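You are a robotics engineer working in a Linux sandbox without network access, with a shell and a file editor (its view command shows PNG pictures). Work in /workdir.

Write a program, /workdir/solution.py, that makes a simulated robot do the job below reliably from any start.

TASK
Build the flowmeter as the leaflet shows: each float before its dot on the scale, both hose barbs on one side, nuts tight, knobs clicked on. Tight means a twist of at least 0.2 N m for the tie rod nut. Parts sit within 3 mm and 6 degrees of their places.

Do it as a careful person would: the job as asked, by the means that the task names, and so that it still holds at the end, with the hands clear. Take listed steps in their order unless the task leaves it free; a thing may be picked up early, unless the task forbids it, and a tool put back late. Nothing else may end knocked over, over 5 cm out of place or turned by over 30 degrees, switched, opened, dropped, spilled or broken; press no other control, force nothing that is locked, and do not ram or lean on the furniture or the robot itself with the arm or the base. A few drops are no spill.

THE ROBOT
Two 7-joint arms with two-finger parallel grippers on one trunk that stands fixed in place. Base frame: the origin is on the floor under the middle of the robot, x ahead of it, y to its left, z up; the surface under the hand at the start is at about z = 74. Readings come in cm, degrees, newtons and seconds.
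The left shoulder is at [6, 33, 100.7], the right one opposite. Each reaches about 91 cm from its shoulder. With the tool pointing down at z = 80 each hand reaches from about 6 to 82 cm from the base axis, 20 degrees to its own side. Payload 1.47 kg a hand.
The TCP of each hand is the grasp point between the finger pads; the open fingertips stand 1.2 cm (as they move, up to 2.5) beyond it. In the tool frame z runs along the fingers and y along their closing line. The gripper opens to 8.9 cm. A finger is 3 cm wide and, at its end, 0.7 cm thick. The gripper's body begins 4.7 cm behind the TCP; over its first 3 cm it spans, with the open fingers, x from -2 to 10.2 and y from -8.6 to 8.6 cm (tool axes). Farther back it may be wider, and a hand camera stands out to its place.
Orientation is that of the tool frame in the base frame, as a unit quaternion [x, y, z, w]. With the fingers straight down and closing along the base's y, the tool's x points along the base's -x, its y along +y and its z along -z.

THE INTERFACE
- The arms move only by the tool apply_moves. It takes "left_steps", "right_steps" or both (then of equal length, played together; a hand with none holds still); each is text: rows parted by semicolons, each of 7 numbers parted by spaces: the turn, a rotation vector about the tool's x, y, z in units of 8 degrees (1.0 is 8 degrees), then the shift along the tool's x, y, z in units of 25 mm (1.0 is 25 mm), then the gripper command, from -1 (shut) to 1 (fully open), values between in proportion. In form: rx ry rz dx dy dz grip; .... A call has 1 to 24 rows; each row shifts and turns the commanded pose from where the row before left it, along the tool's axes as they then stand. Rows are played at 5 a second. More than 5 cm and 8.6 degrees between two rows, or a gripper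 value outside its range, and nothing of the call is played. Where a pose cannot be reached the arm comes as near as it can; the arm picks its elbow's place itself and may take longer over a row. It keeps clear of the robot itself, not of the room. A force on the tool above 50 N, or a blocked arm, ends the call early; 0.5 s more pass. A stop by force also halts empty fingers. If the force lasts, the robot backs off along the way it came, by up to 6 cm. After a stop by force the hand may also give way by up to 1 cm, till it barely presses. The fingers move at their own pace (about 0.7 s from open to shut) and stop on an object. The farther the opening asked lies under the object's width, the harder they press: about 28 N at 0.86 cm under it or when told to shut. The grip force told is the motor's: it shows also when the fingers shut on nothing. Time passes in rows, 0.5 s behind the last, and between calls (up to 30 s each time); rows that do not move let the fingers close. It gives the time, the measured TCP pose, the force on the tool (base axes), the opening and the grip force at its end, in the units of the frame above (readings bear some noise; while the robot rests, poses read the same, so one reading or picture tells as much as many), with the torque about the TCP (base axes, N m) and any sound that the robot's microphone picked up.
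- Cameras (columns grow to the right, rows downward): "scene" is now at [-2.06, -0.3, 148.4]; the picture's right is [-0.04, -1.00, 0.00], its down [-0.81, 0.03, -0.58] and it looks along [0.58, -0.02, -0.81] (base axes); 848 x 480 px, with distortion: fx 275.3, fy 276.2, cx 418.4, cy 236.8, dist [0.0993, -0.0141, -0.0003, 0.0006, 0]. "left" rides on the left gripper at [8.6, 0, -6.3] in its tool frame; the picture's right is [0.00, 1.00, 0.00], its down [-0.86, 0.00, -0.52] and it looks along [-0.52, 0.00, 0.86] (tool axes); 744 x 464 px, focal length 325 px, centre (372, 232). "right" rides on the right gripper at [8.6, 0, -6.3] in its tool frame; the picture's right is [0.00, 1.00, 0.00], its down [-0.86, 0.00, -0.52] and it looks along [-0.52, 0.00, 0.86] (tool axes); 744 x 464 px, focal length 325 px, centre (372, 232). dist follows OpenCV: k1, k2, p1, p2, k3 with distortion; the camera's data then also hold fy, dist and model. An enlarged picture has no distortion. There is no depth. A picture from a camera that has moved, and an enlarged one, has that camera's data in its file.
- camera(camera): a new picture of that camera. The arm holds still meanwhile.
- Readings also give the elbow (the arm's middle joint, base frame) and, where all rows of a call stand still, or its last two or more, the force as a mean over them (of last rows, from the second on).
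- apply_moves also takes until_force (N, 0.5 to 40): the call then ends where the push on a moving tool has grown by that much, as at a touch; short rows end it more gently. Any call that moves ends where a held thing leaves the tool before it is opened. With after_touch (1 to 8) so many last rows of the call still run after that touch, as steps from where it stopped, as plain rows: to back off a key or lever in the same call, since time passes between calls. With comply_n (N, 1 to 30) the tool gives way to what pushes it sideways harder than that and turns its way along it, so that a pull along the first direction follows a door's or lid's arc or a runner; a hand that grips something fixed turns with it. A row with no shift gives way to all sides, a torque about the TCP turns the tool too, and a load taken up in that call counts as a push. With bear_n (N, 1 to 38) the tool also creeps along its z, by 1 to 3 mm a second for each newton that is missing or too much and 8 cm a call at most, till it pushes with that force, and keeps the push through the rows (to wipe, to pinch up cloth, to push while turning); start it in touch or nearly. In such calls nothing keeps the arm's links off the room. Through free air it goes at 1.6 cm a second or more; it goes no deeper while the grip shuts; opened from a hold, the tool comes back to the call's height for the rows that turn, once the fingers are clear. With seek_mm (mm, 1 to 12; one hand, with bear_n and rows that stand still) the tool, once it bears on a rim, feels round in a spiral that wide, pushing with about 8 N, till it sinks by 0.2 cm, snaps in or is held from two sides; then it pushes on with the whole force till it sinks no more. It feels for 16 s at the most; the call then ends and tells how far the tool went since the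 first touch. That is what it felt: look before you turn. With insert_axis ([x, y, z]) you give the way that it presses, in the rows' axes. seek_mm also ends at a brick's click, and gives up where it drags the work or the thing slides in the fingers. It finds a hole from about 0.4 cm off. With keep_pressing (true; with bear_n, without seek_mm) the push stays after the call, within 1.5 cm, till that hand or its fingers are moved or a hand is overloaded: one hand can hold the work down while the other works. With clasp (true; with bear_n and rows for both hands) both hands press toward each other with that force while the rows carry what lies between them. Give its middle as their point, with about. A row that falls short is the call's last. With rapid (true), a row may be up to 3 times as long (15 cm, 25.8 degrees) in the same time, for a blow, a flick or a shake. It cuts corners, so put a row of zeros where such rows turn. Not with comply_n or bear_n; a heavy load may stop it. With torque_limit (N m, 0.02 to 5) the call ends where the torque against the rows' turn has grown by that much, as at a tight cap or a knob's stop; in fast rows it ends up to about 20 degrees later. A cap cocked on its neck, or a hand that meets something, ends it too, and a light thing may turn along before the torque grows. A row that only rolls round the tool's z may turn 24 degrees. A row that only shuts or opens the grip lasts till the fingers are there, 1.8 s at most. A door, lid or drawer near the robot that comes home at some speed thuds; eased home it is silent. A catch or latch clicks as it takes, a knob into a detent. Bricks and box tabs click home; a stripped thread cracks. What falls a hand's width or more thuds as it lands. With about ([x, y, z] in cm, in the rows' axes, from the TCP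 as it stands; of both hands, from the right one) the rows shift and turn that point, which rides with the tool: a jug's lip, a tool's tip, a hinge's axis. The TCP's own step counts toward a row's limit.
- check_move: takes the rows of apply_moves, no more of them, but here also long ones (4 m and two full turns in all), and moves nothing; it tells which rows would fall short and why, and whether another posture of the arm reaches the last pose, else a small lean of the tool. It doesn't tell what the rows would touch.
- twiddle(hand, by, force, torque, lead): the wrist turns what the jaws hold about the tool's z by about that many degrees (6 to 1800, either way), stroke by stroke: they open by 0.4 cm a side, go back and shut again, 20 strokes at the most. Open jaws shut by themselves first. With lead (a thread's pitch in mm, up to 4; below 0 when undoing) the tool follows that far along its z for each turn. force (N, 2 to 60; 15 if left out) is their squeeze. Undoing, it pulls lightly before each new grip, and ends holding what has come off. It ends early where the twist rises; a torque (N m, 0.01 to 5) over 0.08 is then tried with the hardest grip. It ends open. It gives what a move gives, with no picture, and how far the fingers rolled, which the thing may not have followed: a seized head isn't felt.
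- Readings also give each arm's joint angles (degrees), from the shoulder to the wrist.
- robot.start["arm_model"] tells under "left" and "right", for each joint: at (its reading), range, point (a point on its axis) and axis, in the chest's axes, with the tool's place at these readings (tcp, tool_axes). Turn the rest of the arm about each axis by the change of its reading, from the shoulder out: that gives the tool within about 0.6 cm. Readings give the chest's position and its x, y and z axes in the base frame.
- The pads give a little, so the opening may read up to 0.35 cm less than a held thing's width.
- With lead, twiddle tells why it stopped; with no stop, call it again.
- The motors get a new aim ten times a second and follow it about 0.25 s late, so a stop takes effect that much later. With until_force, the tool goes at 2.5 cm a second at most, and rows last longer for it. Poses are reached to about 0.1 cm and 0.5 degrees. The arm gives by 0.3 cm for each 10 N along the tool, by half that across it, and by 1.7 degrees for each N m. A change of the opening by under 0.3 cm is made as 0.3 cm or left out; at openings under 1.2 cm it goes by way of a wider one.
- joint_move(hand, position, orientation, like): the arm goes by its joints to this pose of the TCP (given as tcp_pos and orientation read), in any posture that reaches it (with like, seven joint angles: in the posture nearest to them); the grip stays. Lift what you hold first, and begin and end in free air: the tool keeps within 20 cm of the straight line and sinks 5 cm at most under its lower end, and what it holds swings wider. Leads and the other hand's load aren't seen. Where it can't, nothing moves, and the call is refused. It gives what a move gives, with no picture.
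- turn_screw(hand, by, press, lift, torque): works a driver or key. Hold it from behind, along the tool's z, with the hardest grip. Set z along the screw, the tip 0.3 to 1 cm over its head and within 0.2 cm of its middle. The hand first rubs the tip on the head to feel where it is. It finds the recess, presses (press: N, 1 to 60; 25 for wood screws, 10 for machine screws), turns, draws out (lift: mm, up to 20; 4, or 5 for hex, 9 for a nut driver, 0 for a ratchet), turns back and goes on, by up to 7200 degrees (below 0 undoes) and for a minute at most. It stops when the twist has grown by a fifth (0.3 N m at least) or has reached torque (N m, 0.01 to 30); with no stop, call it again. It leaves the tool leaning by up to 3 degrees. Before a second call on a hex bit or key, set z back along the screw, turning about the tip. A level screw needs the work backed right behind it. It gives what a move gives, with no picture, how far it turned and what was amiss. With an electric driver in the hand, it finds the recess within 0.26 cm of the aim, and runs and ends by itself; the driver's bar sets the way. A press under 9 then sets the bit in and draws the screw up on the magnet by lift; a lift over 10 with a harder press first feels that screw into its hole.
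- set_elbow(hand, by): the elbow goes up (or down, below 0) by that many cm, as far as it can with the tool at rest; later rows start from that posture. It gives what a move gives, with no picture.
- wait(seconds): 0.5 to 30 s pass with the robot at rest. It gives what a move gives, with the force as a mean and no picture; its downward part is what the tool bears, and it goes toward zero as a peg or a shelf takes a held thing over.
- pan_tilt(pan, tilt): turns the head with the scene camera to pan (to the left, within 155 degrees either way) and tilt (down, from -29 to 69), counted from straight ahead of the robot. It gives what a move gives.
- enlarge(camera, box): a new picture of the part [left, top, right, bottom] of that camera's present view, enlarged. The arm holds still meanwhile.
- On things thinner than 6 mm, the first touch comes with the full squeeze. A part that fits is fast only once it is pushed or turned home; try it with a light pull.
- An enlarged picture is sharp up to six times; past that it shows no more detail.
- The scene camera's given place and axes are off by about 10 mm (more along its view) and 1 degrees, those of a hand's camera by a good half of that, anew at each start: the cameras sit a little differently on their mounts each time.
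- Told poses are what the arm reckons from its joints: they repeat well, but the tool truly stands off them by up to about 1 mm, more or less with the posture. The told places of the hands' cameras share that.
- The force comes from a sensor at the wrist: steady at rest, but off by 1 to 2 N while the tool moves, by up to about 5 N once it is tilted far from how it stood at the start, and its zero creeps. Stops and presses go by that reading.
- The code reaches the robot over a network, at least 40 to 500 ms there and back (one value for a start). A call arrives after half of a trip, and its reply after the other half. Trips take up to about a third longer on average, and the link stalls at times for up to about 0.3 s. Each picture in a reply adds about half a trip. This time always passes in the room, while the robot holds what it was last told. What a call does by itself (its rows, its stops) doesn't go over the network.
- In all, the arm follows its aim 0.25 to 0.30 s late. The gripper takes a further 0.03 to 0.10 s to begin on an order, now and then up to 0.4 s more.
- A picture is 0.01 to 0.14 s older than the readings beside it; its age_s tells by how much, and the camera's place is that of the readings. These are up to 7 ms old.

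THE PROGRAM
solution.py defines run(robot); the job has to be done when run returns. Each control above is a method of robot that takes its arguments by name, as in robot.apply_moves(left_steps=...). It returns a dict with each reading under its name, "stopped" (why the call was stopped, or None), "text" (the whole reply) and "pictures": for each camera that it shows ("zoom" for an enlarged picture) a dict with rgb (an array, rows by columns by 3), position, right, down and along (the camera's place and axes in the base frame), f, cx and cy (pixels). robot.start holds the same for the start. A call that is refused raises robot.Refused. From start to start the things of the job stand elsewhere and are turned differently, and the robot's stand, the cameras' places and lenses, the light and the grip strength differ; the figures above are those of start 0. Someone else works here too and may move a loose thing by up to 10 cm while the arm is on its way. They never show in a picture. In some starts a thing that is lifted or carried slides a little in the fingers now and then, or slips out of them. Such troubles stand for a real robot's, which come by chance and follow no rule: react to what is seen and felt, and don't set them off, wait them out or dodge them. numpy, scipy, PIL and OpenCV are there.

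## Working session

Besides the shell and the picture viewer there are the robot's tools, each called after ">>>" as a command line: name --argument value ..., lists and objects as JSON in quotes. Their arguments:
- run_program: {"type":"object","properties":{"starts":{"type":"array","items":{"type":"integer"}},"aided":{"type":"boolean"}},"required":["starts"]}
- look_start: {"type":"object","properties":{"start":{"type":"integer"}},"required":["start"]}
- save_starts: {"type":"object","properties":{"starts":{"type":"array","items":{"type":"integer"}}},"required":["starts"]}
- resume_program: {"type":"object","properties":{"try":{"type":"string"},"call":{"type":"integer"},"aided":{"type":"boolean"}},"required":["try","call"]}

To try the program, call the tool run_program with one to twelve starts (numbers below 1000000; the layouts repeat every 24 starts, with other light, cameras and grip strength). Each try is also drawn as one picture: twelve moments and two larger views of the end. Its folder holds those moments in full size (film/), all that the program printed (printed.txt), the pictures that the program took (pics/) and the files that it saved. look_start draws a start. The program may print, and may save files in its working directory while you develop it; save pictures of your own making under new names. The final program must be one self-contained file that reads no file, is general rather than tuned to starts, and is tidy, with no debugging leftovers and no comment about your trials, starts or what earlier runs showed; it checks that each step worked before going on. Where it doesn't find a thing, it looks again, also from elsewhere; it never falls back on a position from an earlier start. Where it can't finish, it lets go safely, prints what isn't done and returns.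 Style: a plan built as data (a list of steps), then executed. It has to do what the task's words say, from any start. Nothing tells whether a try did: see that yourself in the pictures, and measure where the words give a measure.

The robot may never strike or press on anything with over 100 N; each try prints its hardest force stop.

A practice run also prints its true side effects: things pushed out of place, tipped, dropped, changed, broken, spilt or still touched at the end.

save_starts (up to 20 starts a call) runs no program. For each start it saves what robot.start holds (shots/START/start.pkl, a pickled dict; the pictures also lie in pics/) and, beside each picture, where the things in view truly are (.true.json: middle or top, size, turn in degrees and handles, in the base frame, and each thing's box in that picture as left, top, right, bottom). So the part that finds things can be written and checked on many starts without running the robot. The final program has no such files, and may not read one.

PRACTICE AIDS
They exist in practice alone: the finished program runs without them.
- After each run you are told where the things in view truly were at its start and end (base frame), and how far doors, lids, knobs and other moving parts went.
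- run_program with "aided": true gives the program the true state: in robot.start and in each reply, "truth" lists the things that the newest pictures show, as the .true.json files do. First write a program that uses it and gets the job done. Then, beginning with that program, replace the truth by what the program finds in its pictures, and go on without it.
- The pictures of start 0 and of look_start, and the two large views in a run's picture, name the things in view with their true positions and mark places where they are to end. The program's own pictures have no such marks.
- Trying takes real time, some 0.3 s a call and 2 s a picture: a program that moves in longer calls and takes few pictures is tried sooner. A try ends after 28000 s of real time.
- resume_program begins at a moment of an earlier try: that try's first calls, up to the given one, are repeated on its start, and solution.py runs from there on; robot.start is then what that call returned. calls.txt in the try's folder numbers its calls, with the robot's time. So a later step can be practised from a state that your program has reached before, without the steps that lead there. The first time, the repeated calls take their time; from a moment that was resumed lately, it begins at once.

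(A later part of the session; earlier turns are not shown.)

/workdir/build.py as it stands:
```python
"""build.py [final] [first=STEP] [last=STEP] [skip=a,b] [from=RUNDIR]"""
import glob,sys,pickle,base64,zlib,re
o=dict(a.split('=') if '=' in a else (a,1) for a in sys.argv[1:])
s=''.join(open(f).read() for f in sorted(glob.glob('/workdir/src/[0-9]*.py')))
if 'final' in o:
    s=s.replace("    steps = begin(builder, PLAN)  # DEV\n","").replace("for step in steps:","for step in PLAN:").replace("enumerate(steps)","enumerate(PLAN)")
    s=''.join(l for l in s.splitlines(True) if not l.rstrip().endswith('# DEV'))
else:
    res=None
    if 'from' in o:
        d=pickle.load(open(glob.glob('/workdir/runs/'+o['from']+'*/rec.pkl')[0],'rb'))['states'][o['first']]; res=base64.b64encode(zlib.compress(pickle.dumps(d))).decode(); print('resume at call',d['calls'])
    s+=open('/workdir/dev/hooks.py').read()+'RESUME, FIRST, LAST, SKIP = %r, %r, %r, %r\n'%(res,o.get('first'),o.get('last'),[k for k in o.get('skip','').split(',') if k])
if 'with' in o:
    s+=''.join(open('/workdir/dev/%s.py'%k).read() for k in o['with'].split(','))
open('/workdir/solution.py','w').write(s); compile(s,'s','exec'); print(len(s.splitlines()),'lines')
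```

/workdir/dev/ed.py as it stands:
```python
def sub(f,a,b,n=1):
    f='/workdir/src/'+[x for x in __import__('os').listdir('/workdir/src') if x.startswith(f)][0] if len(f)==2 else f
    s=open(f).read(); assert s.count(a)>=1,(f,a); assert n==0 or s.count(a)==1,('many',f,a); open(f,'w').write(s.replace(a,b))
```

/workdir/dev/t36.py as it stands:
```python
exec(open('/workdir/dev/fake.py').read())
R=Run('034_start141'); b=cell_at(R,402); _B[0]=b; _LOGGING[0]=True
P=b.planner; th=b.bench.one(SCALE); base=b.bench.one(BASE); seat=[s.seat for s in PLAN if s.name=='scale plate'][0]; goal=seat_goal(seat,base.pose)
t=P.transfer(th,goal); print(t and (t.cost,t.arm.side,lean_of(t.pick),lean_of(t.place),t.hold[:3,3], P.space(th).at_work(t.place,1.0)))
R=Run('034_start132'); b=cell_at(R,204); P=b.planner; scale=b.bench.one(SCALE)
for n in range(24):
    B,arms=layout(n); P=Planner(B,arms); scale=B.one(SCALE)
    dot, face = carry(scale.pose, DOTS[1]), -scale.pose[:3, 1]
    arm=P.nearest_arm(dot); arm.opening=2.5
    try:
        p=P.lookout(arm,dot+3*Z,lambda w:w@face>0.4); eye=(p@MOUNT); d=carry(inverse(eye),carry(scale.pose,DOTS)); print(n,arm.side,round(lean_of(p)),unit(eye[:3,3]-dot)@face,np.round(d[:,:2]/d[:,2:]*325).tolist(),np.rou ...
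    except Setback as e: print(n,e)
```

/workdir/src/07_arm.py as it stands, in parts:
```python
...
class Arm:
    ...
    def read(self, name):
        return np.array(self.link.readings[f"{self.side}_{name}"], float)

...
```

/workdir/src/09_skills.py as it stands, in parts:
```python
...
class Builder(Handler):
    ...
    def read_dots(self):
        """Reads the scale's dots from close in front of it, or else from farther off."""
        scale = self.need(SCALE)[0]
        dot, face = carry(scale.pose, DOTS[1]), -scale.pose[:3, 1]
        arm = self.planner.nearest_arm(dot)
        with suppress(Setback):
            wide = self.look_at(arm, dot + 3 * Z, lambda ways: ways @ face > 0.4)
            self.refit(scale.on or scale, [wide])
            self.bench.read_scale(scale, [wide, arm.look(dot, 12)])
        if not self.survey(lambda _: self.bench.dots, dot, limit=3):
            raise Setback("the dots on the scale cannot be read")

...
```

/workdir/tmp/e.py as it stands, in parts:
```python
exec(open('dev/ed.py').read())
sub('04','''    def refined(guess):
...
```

```bash
cd /workdir && python - <<'EOF'
exec(open('dev/ed.py').read())
sub('09','ways @ face > 0.4)','ways @ face > 0.55)')
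EOF
sed -i 's/w@face>0.4/w@face>0.55/' dev/t36.py; python dev/t36.py | cut -c1-60; for d in runs/034_start149 runs/034_start138 runs/034_start120; do echo $d; awk '/knob 1/{f=1} f' $d/log.txt | grep -v "refit\|route\|examine" | cut -c1-170 | head -70; done
```

```text
[0 956s] (np.float64(16.737988408429583), 'right', np.float6
[0 956s] 0 right 0 0.49541194887418843 [[69.0, 16.0], [0.0, 
[0 956s] 1 right 15 0.49681853585471686 [[66.0, -68.0], [-0.
[0 956s] 2 right 15 0.48893575353491703 [[65.0, -69.0], [0.0
[0 956s] 3 right 15 0.540856404898929 [[70.0, -62.0], [-0.0,
[0 956s] 4 right 15 0.6008755316710099 [[65.0, 0.0], [0.0, -
[0 956s] 5 right 0 0.47784902102776444 [[72.0, -25.0], [-0.0
[0 956s] 6 right 15 0.5339160163409505 [[57.0, 8.0], [0.0, -
[0 956s] 7 right 15 0.49681853585471736 [[66.0, -68.0], [-0.
[0 956s] 8 right 15 0.5121277382043617 [[54.0, 10.0], [-0.0,
[0 956s] 9 right 15 0.6058987324577347 [[66.0, -1.0], [0.0, 
[0 956s] 10 right 15 0.4968185358547175 [[52.0, 11.0], [-0.0
[0 956s] 11 right 15 0.4889357535349166 [[65.0, -69.0], [-0.
[0 956s] 12 right 15 0.6486769274950622 [[73.0, -10.0], [-0.
[0 956s] 13 right 0 0.4978157333135679 [[74.0, -18.0], [-0.0
[0 956s] 14 right 30 0.7436961446991669 [[72.0, -27.0], [0.0
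[0 956s] 15 right 0 0.4978157333135679 [[74.0, -18.0], [0.0,
[0 956s] 16 right 15 0.5121277382043615 [[54.0, 10.0], [0.0,
[0 956s] 17 right 0 0.4842957485701294 [[72.0, -23.0], [0.0,
[0 956s] 18 right 30 0.743696144699167 [[86.0, -65.0], [0.0,
[0 956s] 19 right 15 0.5476320433565811 [[58.0, 7.0], [0.0, 
[0 956s] 20 right 15 0.5789685379895891 [[62.0, 3.0], [0.0, 
[0 956s] 21 right 30 0.743696144699167 [[86.0, -65.0], [0.0,
[0 956s] 22 right 15 0.5956692983765263 [[76.0, -52.0], [-0.
[0 956s] 23 right 15 0.5121277382043613 [[54.0, 10.0], [0.0,
runs/034_start149
== knob 1  call 342  t 1073 cpu 175
   [347 1090s] plan left knob cost 0.9 lean 0/0 pick [ 38.15 -21.24  76.71] hdg -45/68 hold [0.   0.   2.71] to [49.12 17.66 93.17]
   [350 1096s] grip knob 1.95 27.7 [-0.5  0.3  1.2]
   [356 1108s] hold knob sup 0.97/320 [ 0.03 -0.   -0.02] rot [ 0.  -0.1  0. ]
   [356 1108s] hold knob sup 0.97/320 [ 0.03 -0.   -0.02] rot [ 0.  -0.1  0. ]
   [359 1123s]   felt [-0.   -0.07  0.4 ] [-0.6  0.4  0.7]
   [363 1127s] hold knob sup 0.97/320 [ 0. -0. -0.] rot [-0.  0.  0.]
   [363 1127s] hold knob sup 0.97/320 [ 0. -0. -0.] rot [-0.  0.  0.]
   [366 1143s]   felt [-0.01  0.01 -0.23] [0.  0.2 2.7]
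   [371 1152s] press  [ 0.05 -0.04 -0.22] [-0.2 -0.4  0.7]
   [372 1153s] press  [ 0.05 -0.05 -0.24] [0.2 0.5 4.6]
   [373 1154s] press  [ 0.05 -0.06 -0.25] [-2.1  1.6  9.8]
   [374 1155s] press  [ 0.05 -0.06 -0.26] [-3.9  1.2 14.6]
   [375 1156s] press  [ 0.04 -0.05 -0.27] [-3.8  0.5 18.5]
   [376 1157s] press  [ 0.06 -0.06 -0.27] [-4.5  1.6 22.8]
   [377 1158s]   robot: ['heard: snap']
   [377 1158s] press snap [ 0.02 -0.01 -0.35] [-3.2  1.2 25.6]
   [380 1161s] verify knob sup 0.96/212 [0.11 0.03 0.  ] rot [ 0.  -0.2  0. ]
== knob 2  call 380  t 1161 cpu 195
   [382 1164s] plan left knob cost 0.9 lean 0/0 pick [38.13 17.31 76.72] hdg 75/68 hold [0.   0.   2.71] to [48.62 13.95 93.17]
   [387 1172s] grip knob 2.01 27.6 [-0.6  0.7  1.1]
   [391 1178s] hold knob sup 0.97/320 [ 0.04 -0.   -0.01] rot [-0.  -0.3 -0. ]
   [391 1178s] hold knob sup 0.97/320 [ 0.04 -0.   -0.01] rot [-0.  -0.3 -0. ]
   [393 1192s]   felt [-0.   -0.03  0.34] [-0.3 -0.3 -0.2]
   [397 1194s] hold knob sup 0.97/320 [ 0. -0. -0.] rot [-0.  0. -0.]
   [397 1194s] hold knob sup 0.97/320 [ 0. -0. -0.] rot [-0.  0. -0.]
   [402 1211s]   felt [0.01 0.07 0.37] [-0.1  0.3  0.6]
   [406 1214s] hold knob sup 0.97/320 [-0. -0.  0.] rot [-0.1  0.   0. ]
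   [406 1214s] hold knob sup 0.97/320 [-0. -0. -0.] rot [-0.1  0.   0. ]
   [408 1228s]   felt [-0.01 -0.03  0.37] [-0.1 -0.6  1.1]
   [412 1230s] hold knob sup 0.97/321 [0. 0. 0.] rot [ 0.  -0.1  0. ]
   [412 1230s] hold knob sup 0.97/321 [0. 0. 0.] rot [ 0.  -0.1  0. ]
   [414 1244s]   felt [-0.01 -0.02  0.37] [-1.   0.5  0.6]
   [418 1247s] hold knob sup 0.96/321 [-0. -0.  0.] rot [-0.  -0.1  0. ]
   [418 1247s] hold knob sup 0.97/321 [-0. -0.  0.] rot [-0.  -0.1  0. ]
   [420 1262s]   felt [ 0.06 -0.06  0.35] [-0.2 -0.6 -0.2]
   [424 1264s] hold knob sup 0.96/321 [0. 0. 0.] rot [ 0. -0.  0.]
   [424 1264s] hold knob sup 0.96/321 [0. 0. 0.] rot [ 0. -0. -0.]
   [429 1281s]   felt [0.07 0.03 0.4 ] [0.1 0.3 0.1]
   [433 1284s] hold knob sup 0.97/321 [-0. -0. -0.] rot [-0.   0.1  0. ]
   [433 1284s] hold knob sup 0.97/321 [-0. -0. -0.] rot [-0.   0.1 -0. ]
   [435 1298s]   felt [0.04 0.   0.59] [-0.2  0.1  0.5]
!! [436 1300s] knob 2: the knob does not go in
   [440 1307s] hold knob sup 0.97/321 [-0. -0.  0.] rot [-0. -0. -0.]
   [440 1307s] hold knob sup 0.97/321 [-0. -0.  0.] rot [-0. -0. -0.]
   [442 1322s]   felt [ 0.01 -0.04  0.42] [-0.1  0.5  0.2]
   [446 1324s] hold knob sup 0.97/321 [0. 0. 0.] rot [-0.  -0.1  0. ]
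   [446 1324s] hold knob sup 0.97/321 [ 0. -0. -0.] rot [-0.  -0.1  0. ]
   [451 1342s]   felt [-0.02 -0.04 -0.28] [ 0.1 -0.2  0.8]
   [456 1351s] press  [ 0.02  0.01 -0.27] [ 0.  -0.2  1.1]
   [457 1352s] press  [ 0.04 -0.01 -0.28] [0.5 0.5 4.8]
   [458 1353s] press  [ 0.09 -0.05 -0.31] [-1.3  1.6  9.8]
   [459 1354s] press  [ 0.09 -0.04 -0.32] [-3.5  1.3 14.6]
   [460 1355s] press  [ 0.08 -0.03 -0.33] [-3.9  1.1 18.5]
   [461 1356s] press  [ 0.08 -0.02 -0.34] [-4.1  2.3 23. ]
   [462 1357s]   robot: ['heard: snap']
   [462 1357s] press snap [-0.01  0.02 -0.42] [-2.9  1.3 25.5]
   [465 1360s] verify knob sup 0.96/213 [ 0.03 -0.02 -0.04] rot [-0.1 -0.2 -0. ]
== knob 3  call 465  t 1360 cpu 281
   [469 1373s] plan right knob cost 0.8 lean 0/0 pick [ 56.54 -25.39  76.72] hdg -0/68 hold [0.   0.   2.71] to [48.15 10.16 93.24]
   [472 1378s] grip knob 1.95 27.9 [ 0.1 -0.3  0.5]
   [477 1390s] hold knob sup 0.96/318 [ 0.07  0.01 -0.05] rot [-0.1 -0.  -0. ]
   [477 1390s] hold knob sup 0.96/318 [ 0.07  0.01 -0.05] rot [-0.1 -0.  -0. ]
   [480 1406s]   felt [0.03 0.03 0.43] [ 0.2 -0.3  0.1]
   [484 1408s] hold knob sup 0.96/318 [ 0. -0. -0.] rot [-0.  0. -0.]
   [484 1408s] hold knob sup 0.97/318 [ 0. -0. -0.] rot [-0.  0.  0.]
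   [486 1423s]   felt [-0.02  0.06 -0.18] [0.4 0.3 0.5]
   [491 1432s] press  [ 0.09  0.09 -0.15] [-0.5 -0.4  0.9]
   [492 1433s] press  [ 0.04  0.03 -0.16] [-0.8 -1.2  4.8]
   [493 1434s] press  [ 0.05  0.05 -0.17] [-0.2 -0.4  7.7]
runs/034_start138
== knob 1  call 366  t 1110 cpu 183
   [371 1123s] plan right knob cost 0.8 lean 0/0 pick [ 58.6  -37.4   76.74] hdg -15/76 hold [0.   0.   2.71] to [59.89 -8.   93.24]
   [374 1128s] grip knob 1.95 28.4 [0.9 0.5 0.5]
   [378 1135s] hold knob sup 0.96/327 [ 0.02 -0.02  0.05] rot [-0.3  0.3  0. ]
   [378 1135s] hold knob sup 0.96/327 [ 0.02 -0.02  0.05] rot [-0.3  0.3  0. ]
   [381 1149s]   felt [-0.   -0.02  0.29] [-0.1 -0.3 -0.1]
   [386 1158s] press  [ 0.07  0.01 -0.28] [ 0.  -0.2  0.9]
   [387 1159s] press  [ 0.08  0.02 -0.29] [-1.2 -0.7  4.4]
   [388 1160s] press  [ 0.07  0.02 -0.29] [-1.1 -0.5  8. ]
   [389 1160s] press  [ 0.07  0.02 -0.3 ] [-2.8 -1.4 12.2]
   [390 1161s] press  [ 0.05  0.03 -0.31] [-2.6 -2.  16.2]
   [391 1162s] press  [ 0.05  0.02 -0.32] [-3.6 -1.6 20.1]
   [392 1163s]   robot: ['heard: snap']
   [392 1163s] press snap [-0.01  0.01 -0.44] [-3.2 -1.7 22.7]
   [395 1166s] verify knob sup 0.95/214 [ 0.03  0.   -0.01] rot [-0.4 -0.1  0. ]
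== knob 2  call 395  t 1166 cpu 193
   [397 1169s] plan right knob cost 0.9 lean 0/0 pick [ 53.25 -22.17  76.75] hdg 30/76 hold [0.   0.   2.71] to [59.8  -4.13 93.32]
   [401 1175s] grip knob 1.95 28.2 [1.  0.5 0.4]
   [405 1182s] hold knob sup 0.96/327 [-0.02 -0.01  0.03] rot [-0.2  0.4 -0. ]
   [405 1182s] hold knob sup 0.96/327 [-0.02 -0.01  0.03] rot [-0.2  0.4 -0. ]
   [409 1197s]   felt [0.   0.01 0.35] [-0.2 -1.1  1.4]
   [413 1200s] hold knob sup 0.96/323 [ 0. -0. -0.] rot [-0.1  0.   0. ]
   [413 1200s] hold knob sup 0.97/323 [ 0. -0. -0.] rot [-0.1  0.   0. ]
   [416 1214s]   felt [ 0.02  0.04 -0.24] [0.3 0.3 1. ]
   [421 1222s] press  [-0.01 -0.02 -0.27] [-0.1 -0.2  0.6]
   [422 1223s] press  [-0.01 -0.02 -0.28] [-1.1 -0.5  4.4]
   [423 1224s] press  [-0.02 -0.03 -0.28] [-0.5  0.1  7.3]
   [424 1225s] press  [ 0.   -0.02 -0.29] [-1.8 -0.8 11.1]
   [425 1226s] press  [ 0.   -0.01 -0.3 ] [-1.8 -1.2 14.9]
   [426 1227s] press  [ 0.    0.   -0.31] [-2.9 -1.2 18.9]
   [427 1228s] press  [-0.02  0.   -0.32] [-3.  -1.7 22.6]
   [428 1228s]   robot: ['heard: snap']
   [428 1228s] press snap [-0.06  0.   -0.39] [-1.7 -0.3 23.6]
   [431 1231s] verify knob sup 0.95/216 [-0.01  0.01  0.02] rot [-0.3 -0.1 -0. ]
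== knob 3  call 431  t 1231 cpu 213
   [436 1247s] plan left knob cost 4.7 lean 22/22 pick [76.1   2.53 77.11] hdg -60/-30 hold [-1.04  0.    2.94] to [54.86 14.33 77.12]
   [439 1254s] grip knob 2.0 28.1 [ 0.1 -0.3 -0.2]
   [443 1259s] hold knob sup 0.93/344 [ 0.03  0.01 -0.  ] rot [ 0.1 -0.3 -0. ]
   [443 1259s] hold knob sup 0.93/344 [ 0.03  0.01 -0.  ] rot [ 0.1 -0.3  0. ]
   [445 1265s]   felt [ 0.05 -0.04 -0.03] [0.4 0.2 0.4]
   [449 1272s] plan left knob cost 1.4 lean 0/0 pick [55.   14.14 76.7 ] hdg -0/-74 hold [0.   0.   2.71] to [59.72 -0.35 93.28]
   [452 1276s] grip knob 1.95 28.2 [ 0.2 -0.3 -0.2]
   [456 1283s] hold knob sup 0.96/325 [ 0.04 -0.01 -0.07] rot [-0.1 -0.9  0. ]
   [456 1283s] hold knob sup 0.97/325 [ 0.04 -0.01 -0.07] rot [-0.1 -0.9  0. ]
   [461 1299s]   felt [-0.03  0.02 -0.22] [-0.1  2.8  0.1]
   [466 1307s] press  [ 0.01 -0.04 -0.18] [-0.2 -0.4  0.3]
   [467 1308s] press  [ 0.02 -0.04 -0.19] [-1.3  0.4  4. ]
   [468 1308s] press  [ 0.   -0.03 -0.2 ] [-0.7  0.9  7.4]
   [469 1309s] press  [ 0.01 -0.03 -0.2 ] [-1.9  1.9 11.2]
   [470 1310s] press  [-0.01 -0.02 -0.21] [-1.7  1.2 14. ]
   [471 1311s] press  [ 0.   -0.01 -0.22] [-3.2  2.4 18. ]
   [472 1312s] press  [-0.04  0.03 -0.24] [-2.2  1.4 21.9]
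   [473 1312s]   robot: ['heard: snap']
   [473 1312s] press snap [-0.04  0.03 -0.31] [-2.7  1.7 23.8]
   [476 1315s] verify knob sup 0.94/220 [ 0.01 -0.02  0.02] rot [-0.  -0.4 -0. ]
== stand back  call 476  t 1315 cpu 228
!! [477 1322s] The flowmeter is built.
!! [477 1322s] END cpu 228
runs/034_start120
== knob 1  call 377  t 1142 cpu 203
   [379 1146s] plan right knob cost 0.8 lean 0/0 pick [ 67.62 -24.53  76.75] hdg -15/-67 hold [0.   0.   2.76] to [54.14 -7.24 93.21]
   [382 1152s] grip knob 1.94 27.6 [-1.2  0.5 -0.1]
   [386 1158s] hold knob sup 0.95/319 [ 0.05  0.   -0.01] rot [-0.  -0.5  0. ]
   [386 1158s] hold knob sup 0.95/319 [ 0.06  0.   -0.02] rot [-0.  -0.5 -0. ]
   [388 1172s]   felt [0.01 0.01 0.38] [-0.4 -0.8  0.5]
   [392 1174s] hold knob sup 0.95/313 [ 0.01  0.01 -0.02] rot [-0.   0.1 -0. ]
   [392 1174s] hold knob sup 0.96/313 [ 0.01  0.01 -0.02] rot [-0.   0.1  0. ]
   [397 1191s]   felt [ 0.01 -0.   -0.18] [-0.2 -0.1 -0.1]
   [402 1200s] press  [ 0.03  0.04 -0.34] [0.2 0.2 1.1]
   [403 1200s] press  [ 0.04  0.05 -0.36] [-1.4 -0.5  5.3]
   [404 1201s] press  [ 0.02  0.04 -0.37] [-0.8  0.2  8.4]
   [405 1202s] press  [ 0.03  0.04 -0.38] [-2.9 -2.  13.3]
   [406 1203s] press  [ 0.02  0.04 -0.38] [-2.9 -1.7 16.8]
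   [407 1204s] press  [ 0.    0.03 -0.39] [-2.5 -0.7 19.8]
   [408 1205s] press  [ 0.    0.03 -0.37] [-3.5 -1.4 22.9]
   [409 1206s]   robot: ['heard: snap']
   [409 1206s] press snap [-0.05  0.   -0.5 ] [-3.5 -1.7 26.7]
   [412 1208s] verify knob sup 0.95/214 [ 0.04  0.02 -0.05] rot [ 0.1 -0.2 -0. ]
== knob 2  call 412  t 1208 cpu 223
   [414 1212s] plan right knob cost 0.7 lean 0/0 pick [34.12 12.09 76.71] hdg -30/-97 hold [0.   0.   2.71] to [53.59 -3.56 93.21]
   [417 1218s] grip knob 2.02 28.3 [-1.5  0.5  0. ]
   [421 1224s] hold knob sup 0.96/321 [ 0.05  0.01 -0.01] rot [0.3 0.  0. ]
   [421 1224s] hold knob sup 0.96/321 [ 0.05  0.02 -0.01] rot [0.4 0.1 0. ]
   [423 1238s]   felt [ 0.03  0.09 -0.28] [-0.3  0.1  1.2]
   [428 1246s] press  [-0.02  0.03 -0.32] [-0.2 -0.4  1. ]
   [429 1247s] press  [-0.01  0.04 -0.33] [-1.6 -1.2  4.8]
   [430 1248s] press  [-0.01  0.03 -0.34] [-3.1 -1.1  9.1]
   [431 1248s] press  [-0.02  0.03 -0.35] [-3.2 -1.9 13. ]
   [432 1249s] press  [-0.03  0.03 -0.36] [-3.1 -2.5 16.5]
   [433 1250s] press  [-0.05  0.02 -0.36] [-2.3 -1.8 19.7]
   [434 1251s]   robot: ['heard: snap']
   [434 1251s] press snap [-0.13 -0.02 -0.43] [-1.1 -0.3 21.7]
   [437 1254s] verify knob sup 0.91/213 [ 0.03  0.01 -0.02] rot [-0.4 -0.2 -0. ]
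== knob 3  call 437  t 1254 cpu 233
   [439 1258s] plan right knob cost 1.3 lean 0/0 pick [ 36.06 -30.22  76.75] hdg -120/-97 hold [0.   0.   2.76] to [53.03  0.18 93.22]
   [445 1266s] grip knob 1.94 27.8 [-1.8  0.8 -0.3]
   [450 1274s] hold knob sup 0.95/321 [ 0.04  0.01 -0.  ] rot [ 0.1 -0.2 -0. ]
   [450 1274s] hold knob sup 0.96/321 [ 0.04  0.01 -0.01] rot [ 0.1 -0.2  0. ]
   [452 1288s]   felt [ 0.01  0.01 -0.25] [ 0.1  2.9 -0.3]
   [457 1297s] press  [ 0.04  0.05 -0.28] [0.5 0.  0.7]
   [458 1298s] press  [ 0.03  0.02 -0.29] [-0.6 -0.6  4.7]
   [459 1299s] press  [ 0.05  0.04 -0.3 ] [0.  0.2 7.9]
   [460 1300s] press  [ 0.05  0.04 -0.31] [-1.4 -0.8 12.6]
   [461 1300s] press  [ 0.06  0.05 -0.32] [-3.5 -2.2 16.8]
   [462 1301s] press  [ 0.04  0.05 -0.33] [-3.  -2.8 20.5]
   [463 1302s] press  [ 0.02  0.04 -0.35] [-2.8 -2.3 23.5]
   [464 1303s]   robot: ['heard: snap']
   [464 1303s] press snap [-0.01  0.01 -0.44] [-1.3 -0.8 25.2]
   [467 1306s] verify knob sup 0.93/215 [-0.   -0.02  0.  ] rot [-0.7 -0.4 -0. ]
== stand back  call 467  t 1306 cpu 243
!! [468 1312s] The flowmeter is built.
!! [468 1312s] END cpu 243
```

```bash
cd /workdir && cat dev/t3.py; nproc; (time timeout 280 python dev/t3.py 21 12) 2>&1 | tail -50; python dev/lint.py | tail; python build.py final; awk 'length>120' solution.py; python -c "import solution"
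```

```text
exec(open('/workdir/dev/fake.py').read())
def drag(B,arms,P):
    base=B.one(BASE); out=[]
    for _ in range(14):
        r0=P.remoteness(base.pose); c=P.course(base)
        if not c: break
        if c.in_the_way:
            th=c.in_the_way[0]; p=P.clearing(th,base.middle,c.ground)
            if not p: out.append('NOCLEAR '+th.kind.name); break
            th.pose=p.place@p.hold; out.append('clear %s'%th.kind.name.split()[-1]); continue
        B.move(base,base.pose@tow(c.rod,c.bearing,c.length)); out.append('tow %d %s%.0f (%.0f->%.0f)'%(c.length,c.arm.side[0],lean_of(c.grip),r0,P.remoteness(base.pose)))
    return out
nodrag='nodrag' in sys.argv; lim=0 if 'all' in sys.argv else 4
for n in [int(a) for a in sys.argv[1:] if a.isdigit()]:
    B,arms=layout(n); P=Planner(B,arms); base=B.one(BASE); t0=time.time(); out=[] if nodrag else drag(B,arms,P)
    for step in PLAN:
        s=step.seat
        if not s: continue
        if not s.kind: s=replace(s,kind=FLOATS[COLUMNS.index(s.place[0])])
        g=seat_goal(s,base.pose); c=B.loose(s.kind)
        if not c: out.append(s.kind.name[:4]+':missing'); B.things.append(Thing(s.kind,base.pose@shift(*s.place),base,s)); continue
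        ps=[p for p in(P.transfer(t,g) for t in c) if p]; tag=''
        if ps: p=min(ps,key=lambda p:p.cost); th=p.thing
        else:
            th=c[0]; p=None
            for k in range(3):
                t=time.time(); d=P.detour(th,g)
                if not d: break
                tag+='[%s %.0f/%.0f %.1f %.0fs]'%(d.arm.side[0],lean_of(d.pick),lean_of(d.place),d.cost,time.time()-t); th.pose=shift(z=-.7*(not d.goal.firm))@d.place@d.hold; p=P.transfer(th,g)
                if p: break
        rt=''
        if p:
            a=p.arm; a.aim=shift(z=LOOK_HEIGHT)@p.pick; a.posture=a.chain.solve(a.aim)[0][0]; a.load=Thing(s.kind,p.hold)
            try: r=plan_route(P.space(th),a,shift(z=g.hover)@p.place,s.kind.width)
            except Setback: rt='NOROUTE'
            a.load=None
        if not p or tag or rt or p.cost>lim: out.append(step.name.replace('float stop','stop')+':'+tag+('%s %.0f/%.0f %.1f %s'%(p.arm.side[0],lean_of(p.pick),lean_of(p.place),p.cost,rt) if p else 'FAIL'))
        th.pose=base.pose@shift(*s.place); th.on=base; th.seat=s
    print(n,'%.0fs'%(time.time()-t0),' | '.join(out),flush=True)
2
21 31s clear block | clear cup | clear stop | tow 20 l30 (1468->154) | tow 6 r30 (154->48) | tow 6 r23 (48->0) | seal cup 1:r 23/23 6.4  | seal cup 3:r 15/15 6.7  | flow tube 3:l 22/23 4.6  | float 3:l 30/30 4.6  | stop 3:l 15/15 5.6  | tube guard:r 0/0 5.0  | scale plate:r 16/15 10.6 
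12 32s clear float | clear cup | tow 14 r23 (144->14) | tow 2 l23 (14->3) | seal cup 1:r 23/23 6.3  | seal cup 3:r 15/15 6.8  | tube guard:r 0/0 4.0  | scale plate:r 0/0 4.1  | nut 2:[r 8/8 4.0 2s]l 0/0 2.1  | knob 3:[r 30/30 6.2 1s]r 0/0 1.7 

real	1m4.569s
user	1m4.700s
sys	0m0.192s
unused local bearing in course
unused local others in study
unused local others in refit
unused local swept in slide_out
unused local seats in _dump
unused local ix in _dump
unused local o in _load
unused globals ['Ring']
unused members ['data']
unknown attrs ['Refused', 'STEP', 'as_matrix', 'as_rotvec', 'col', 'detect', 'equations', 'query', 'query_ball_point', 'row', 'sparse_distance_matrix', 'write']
3040 lines
```

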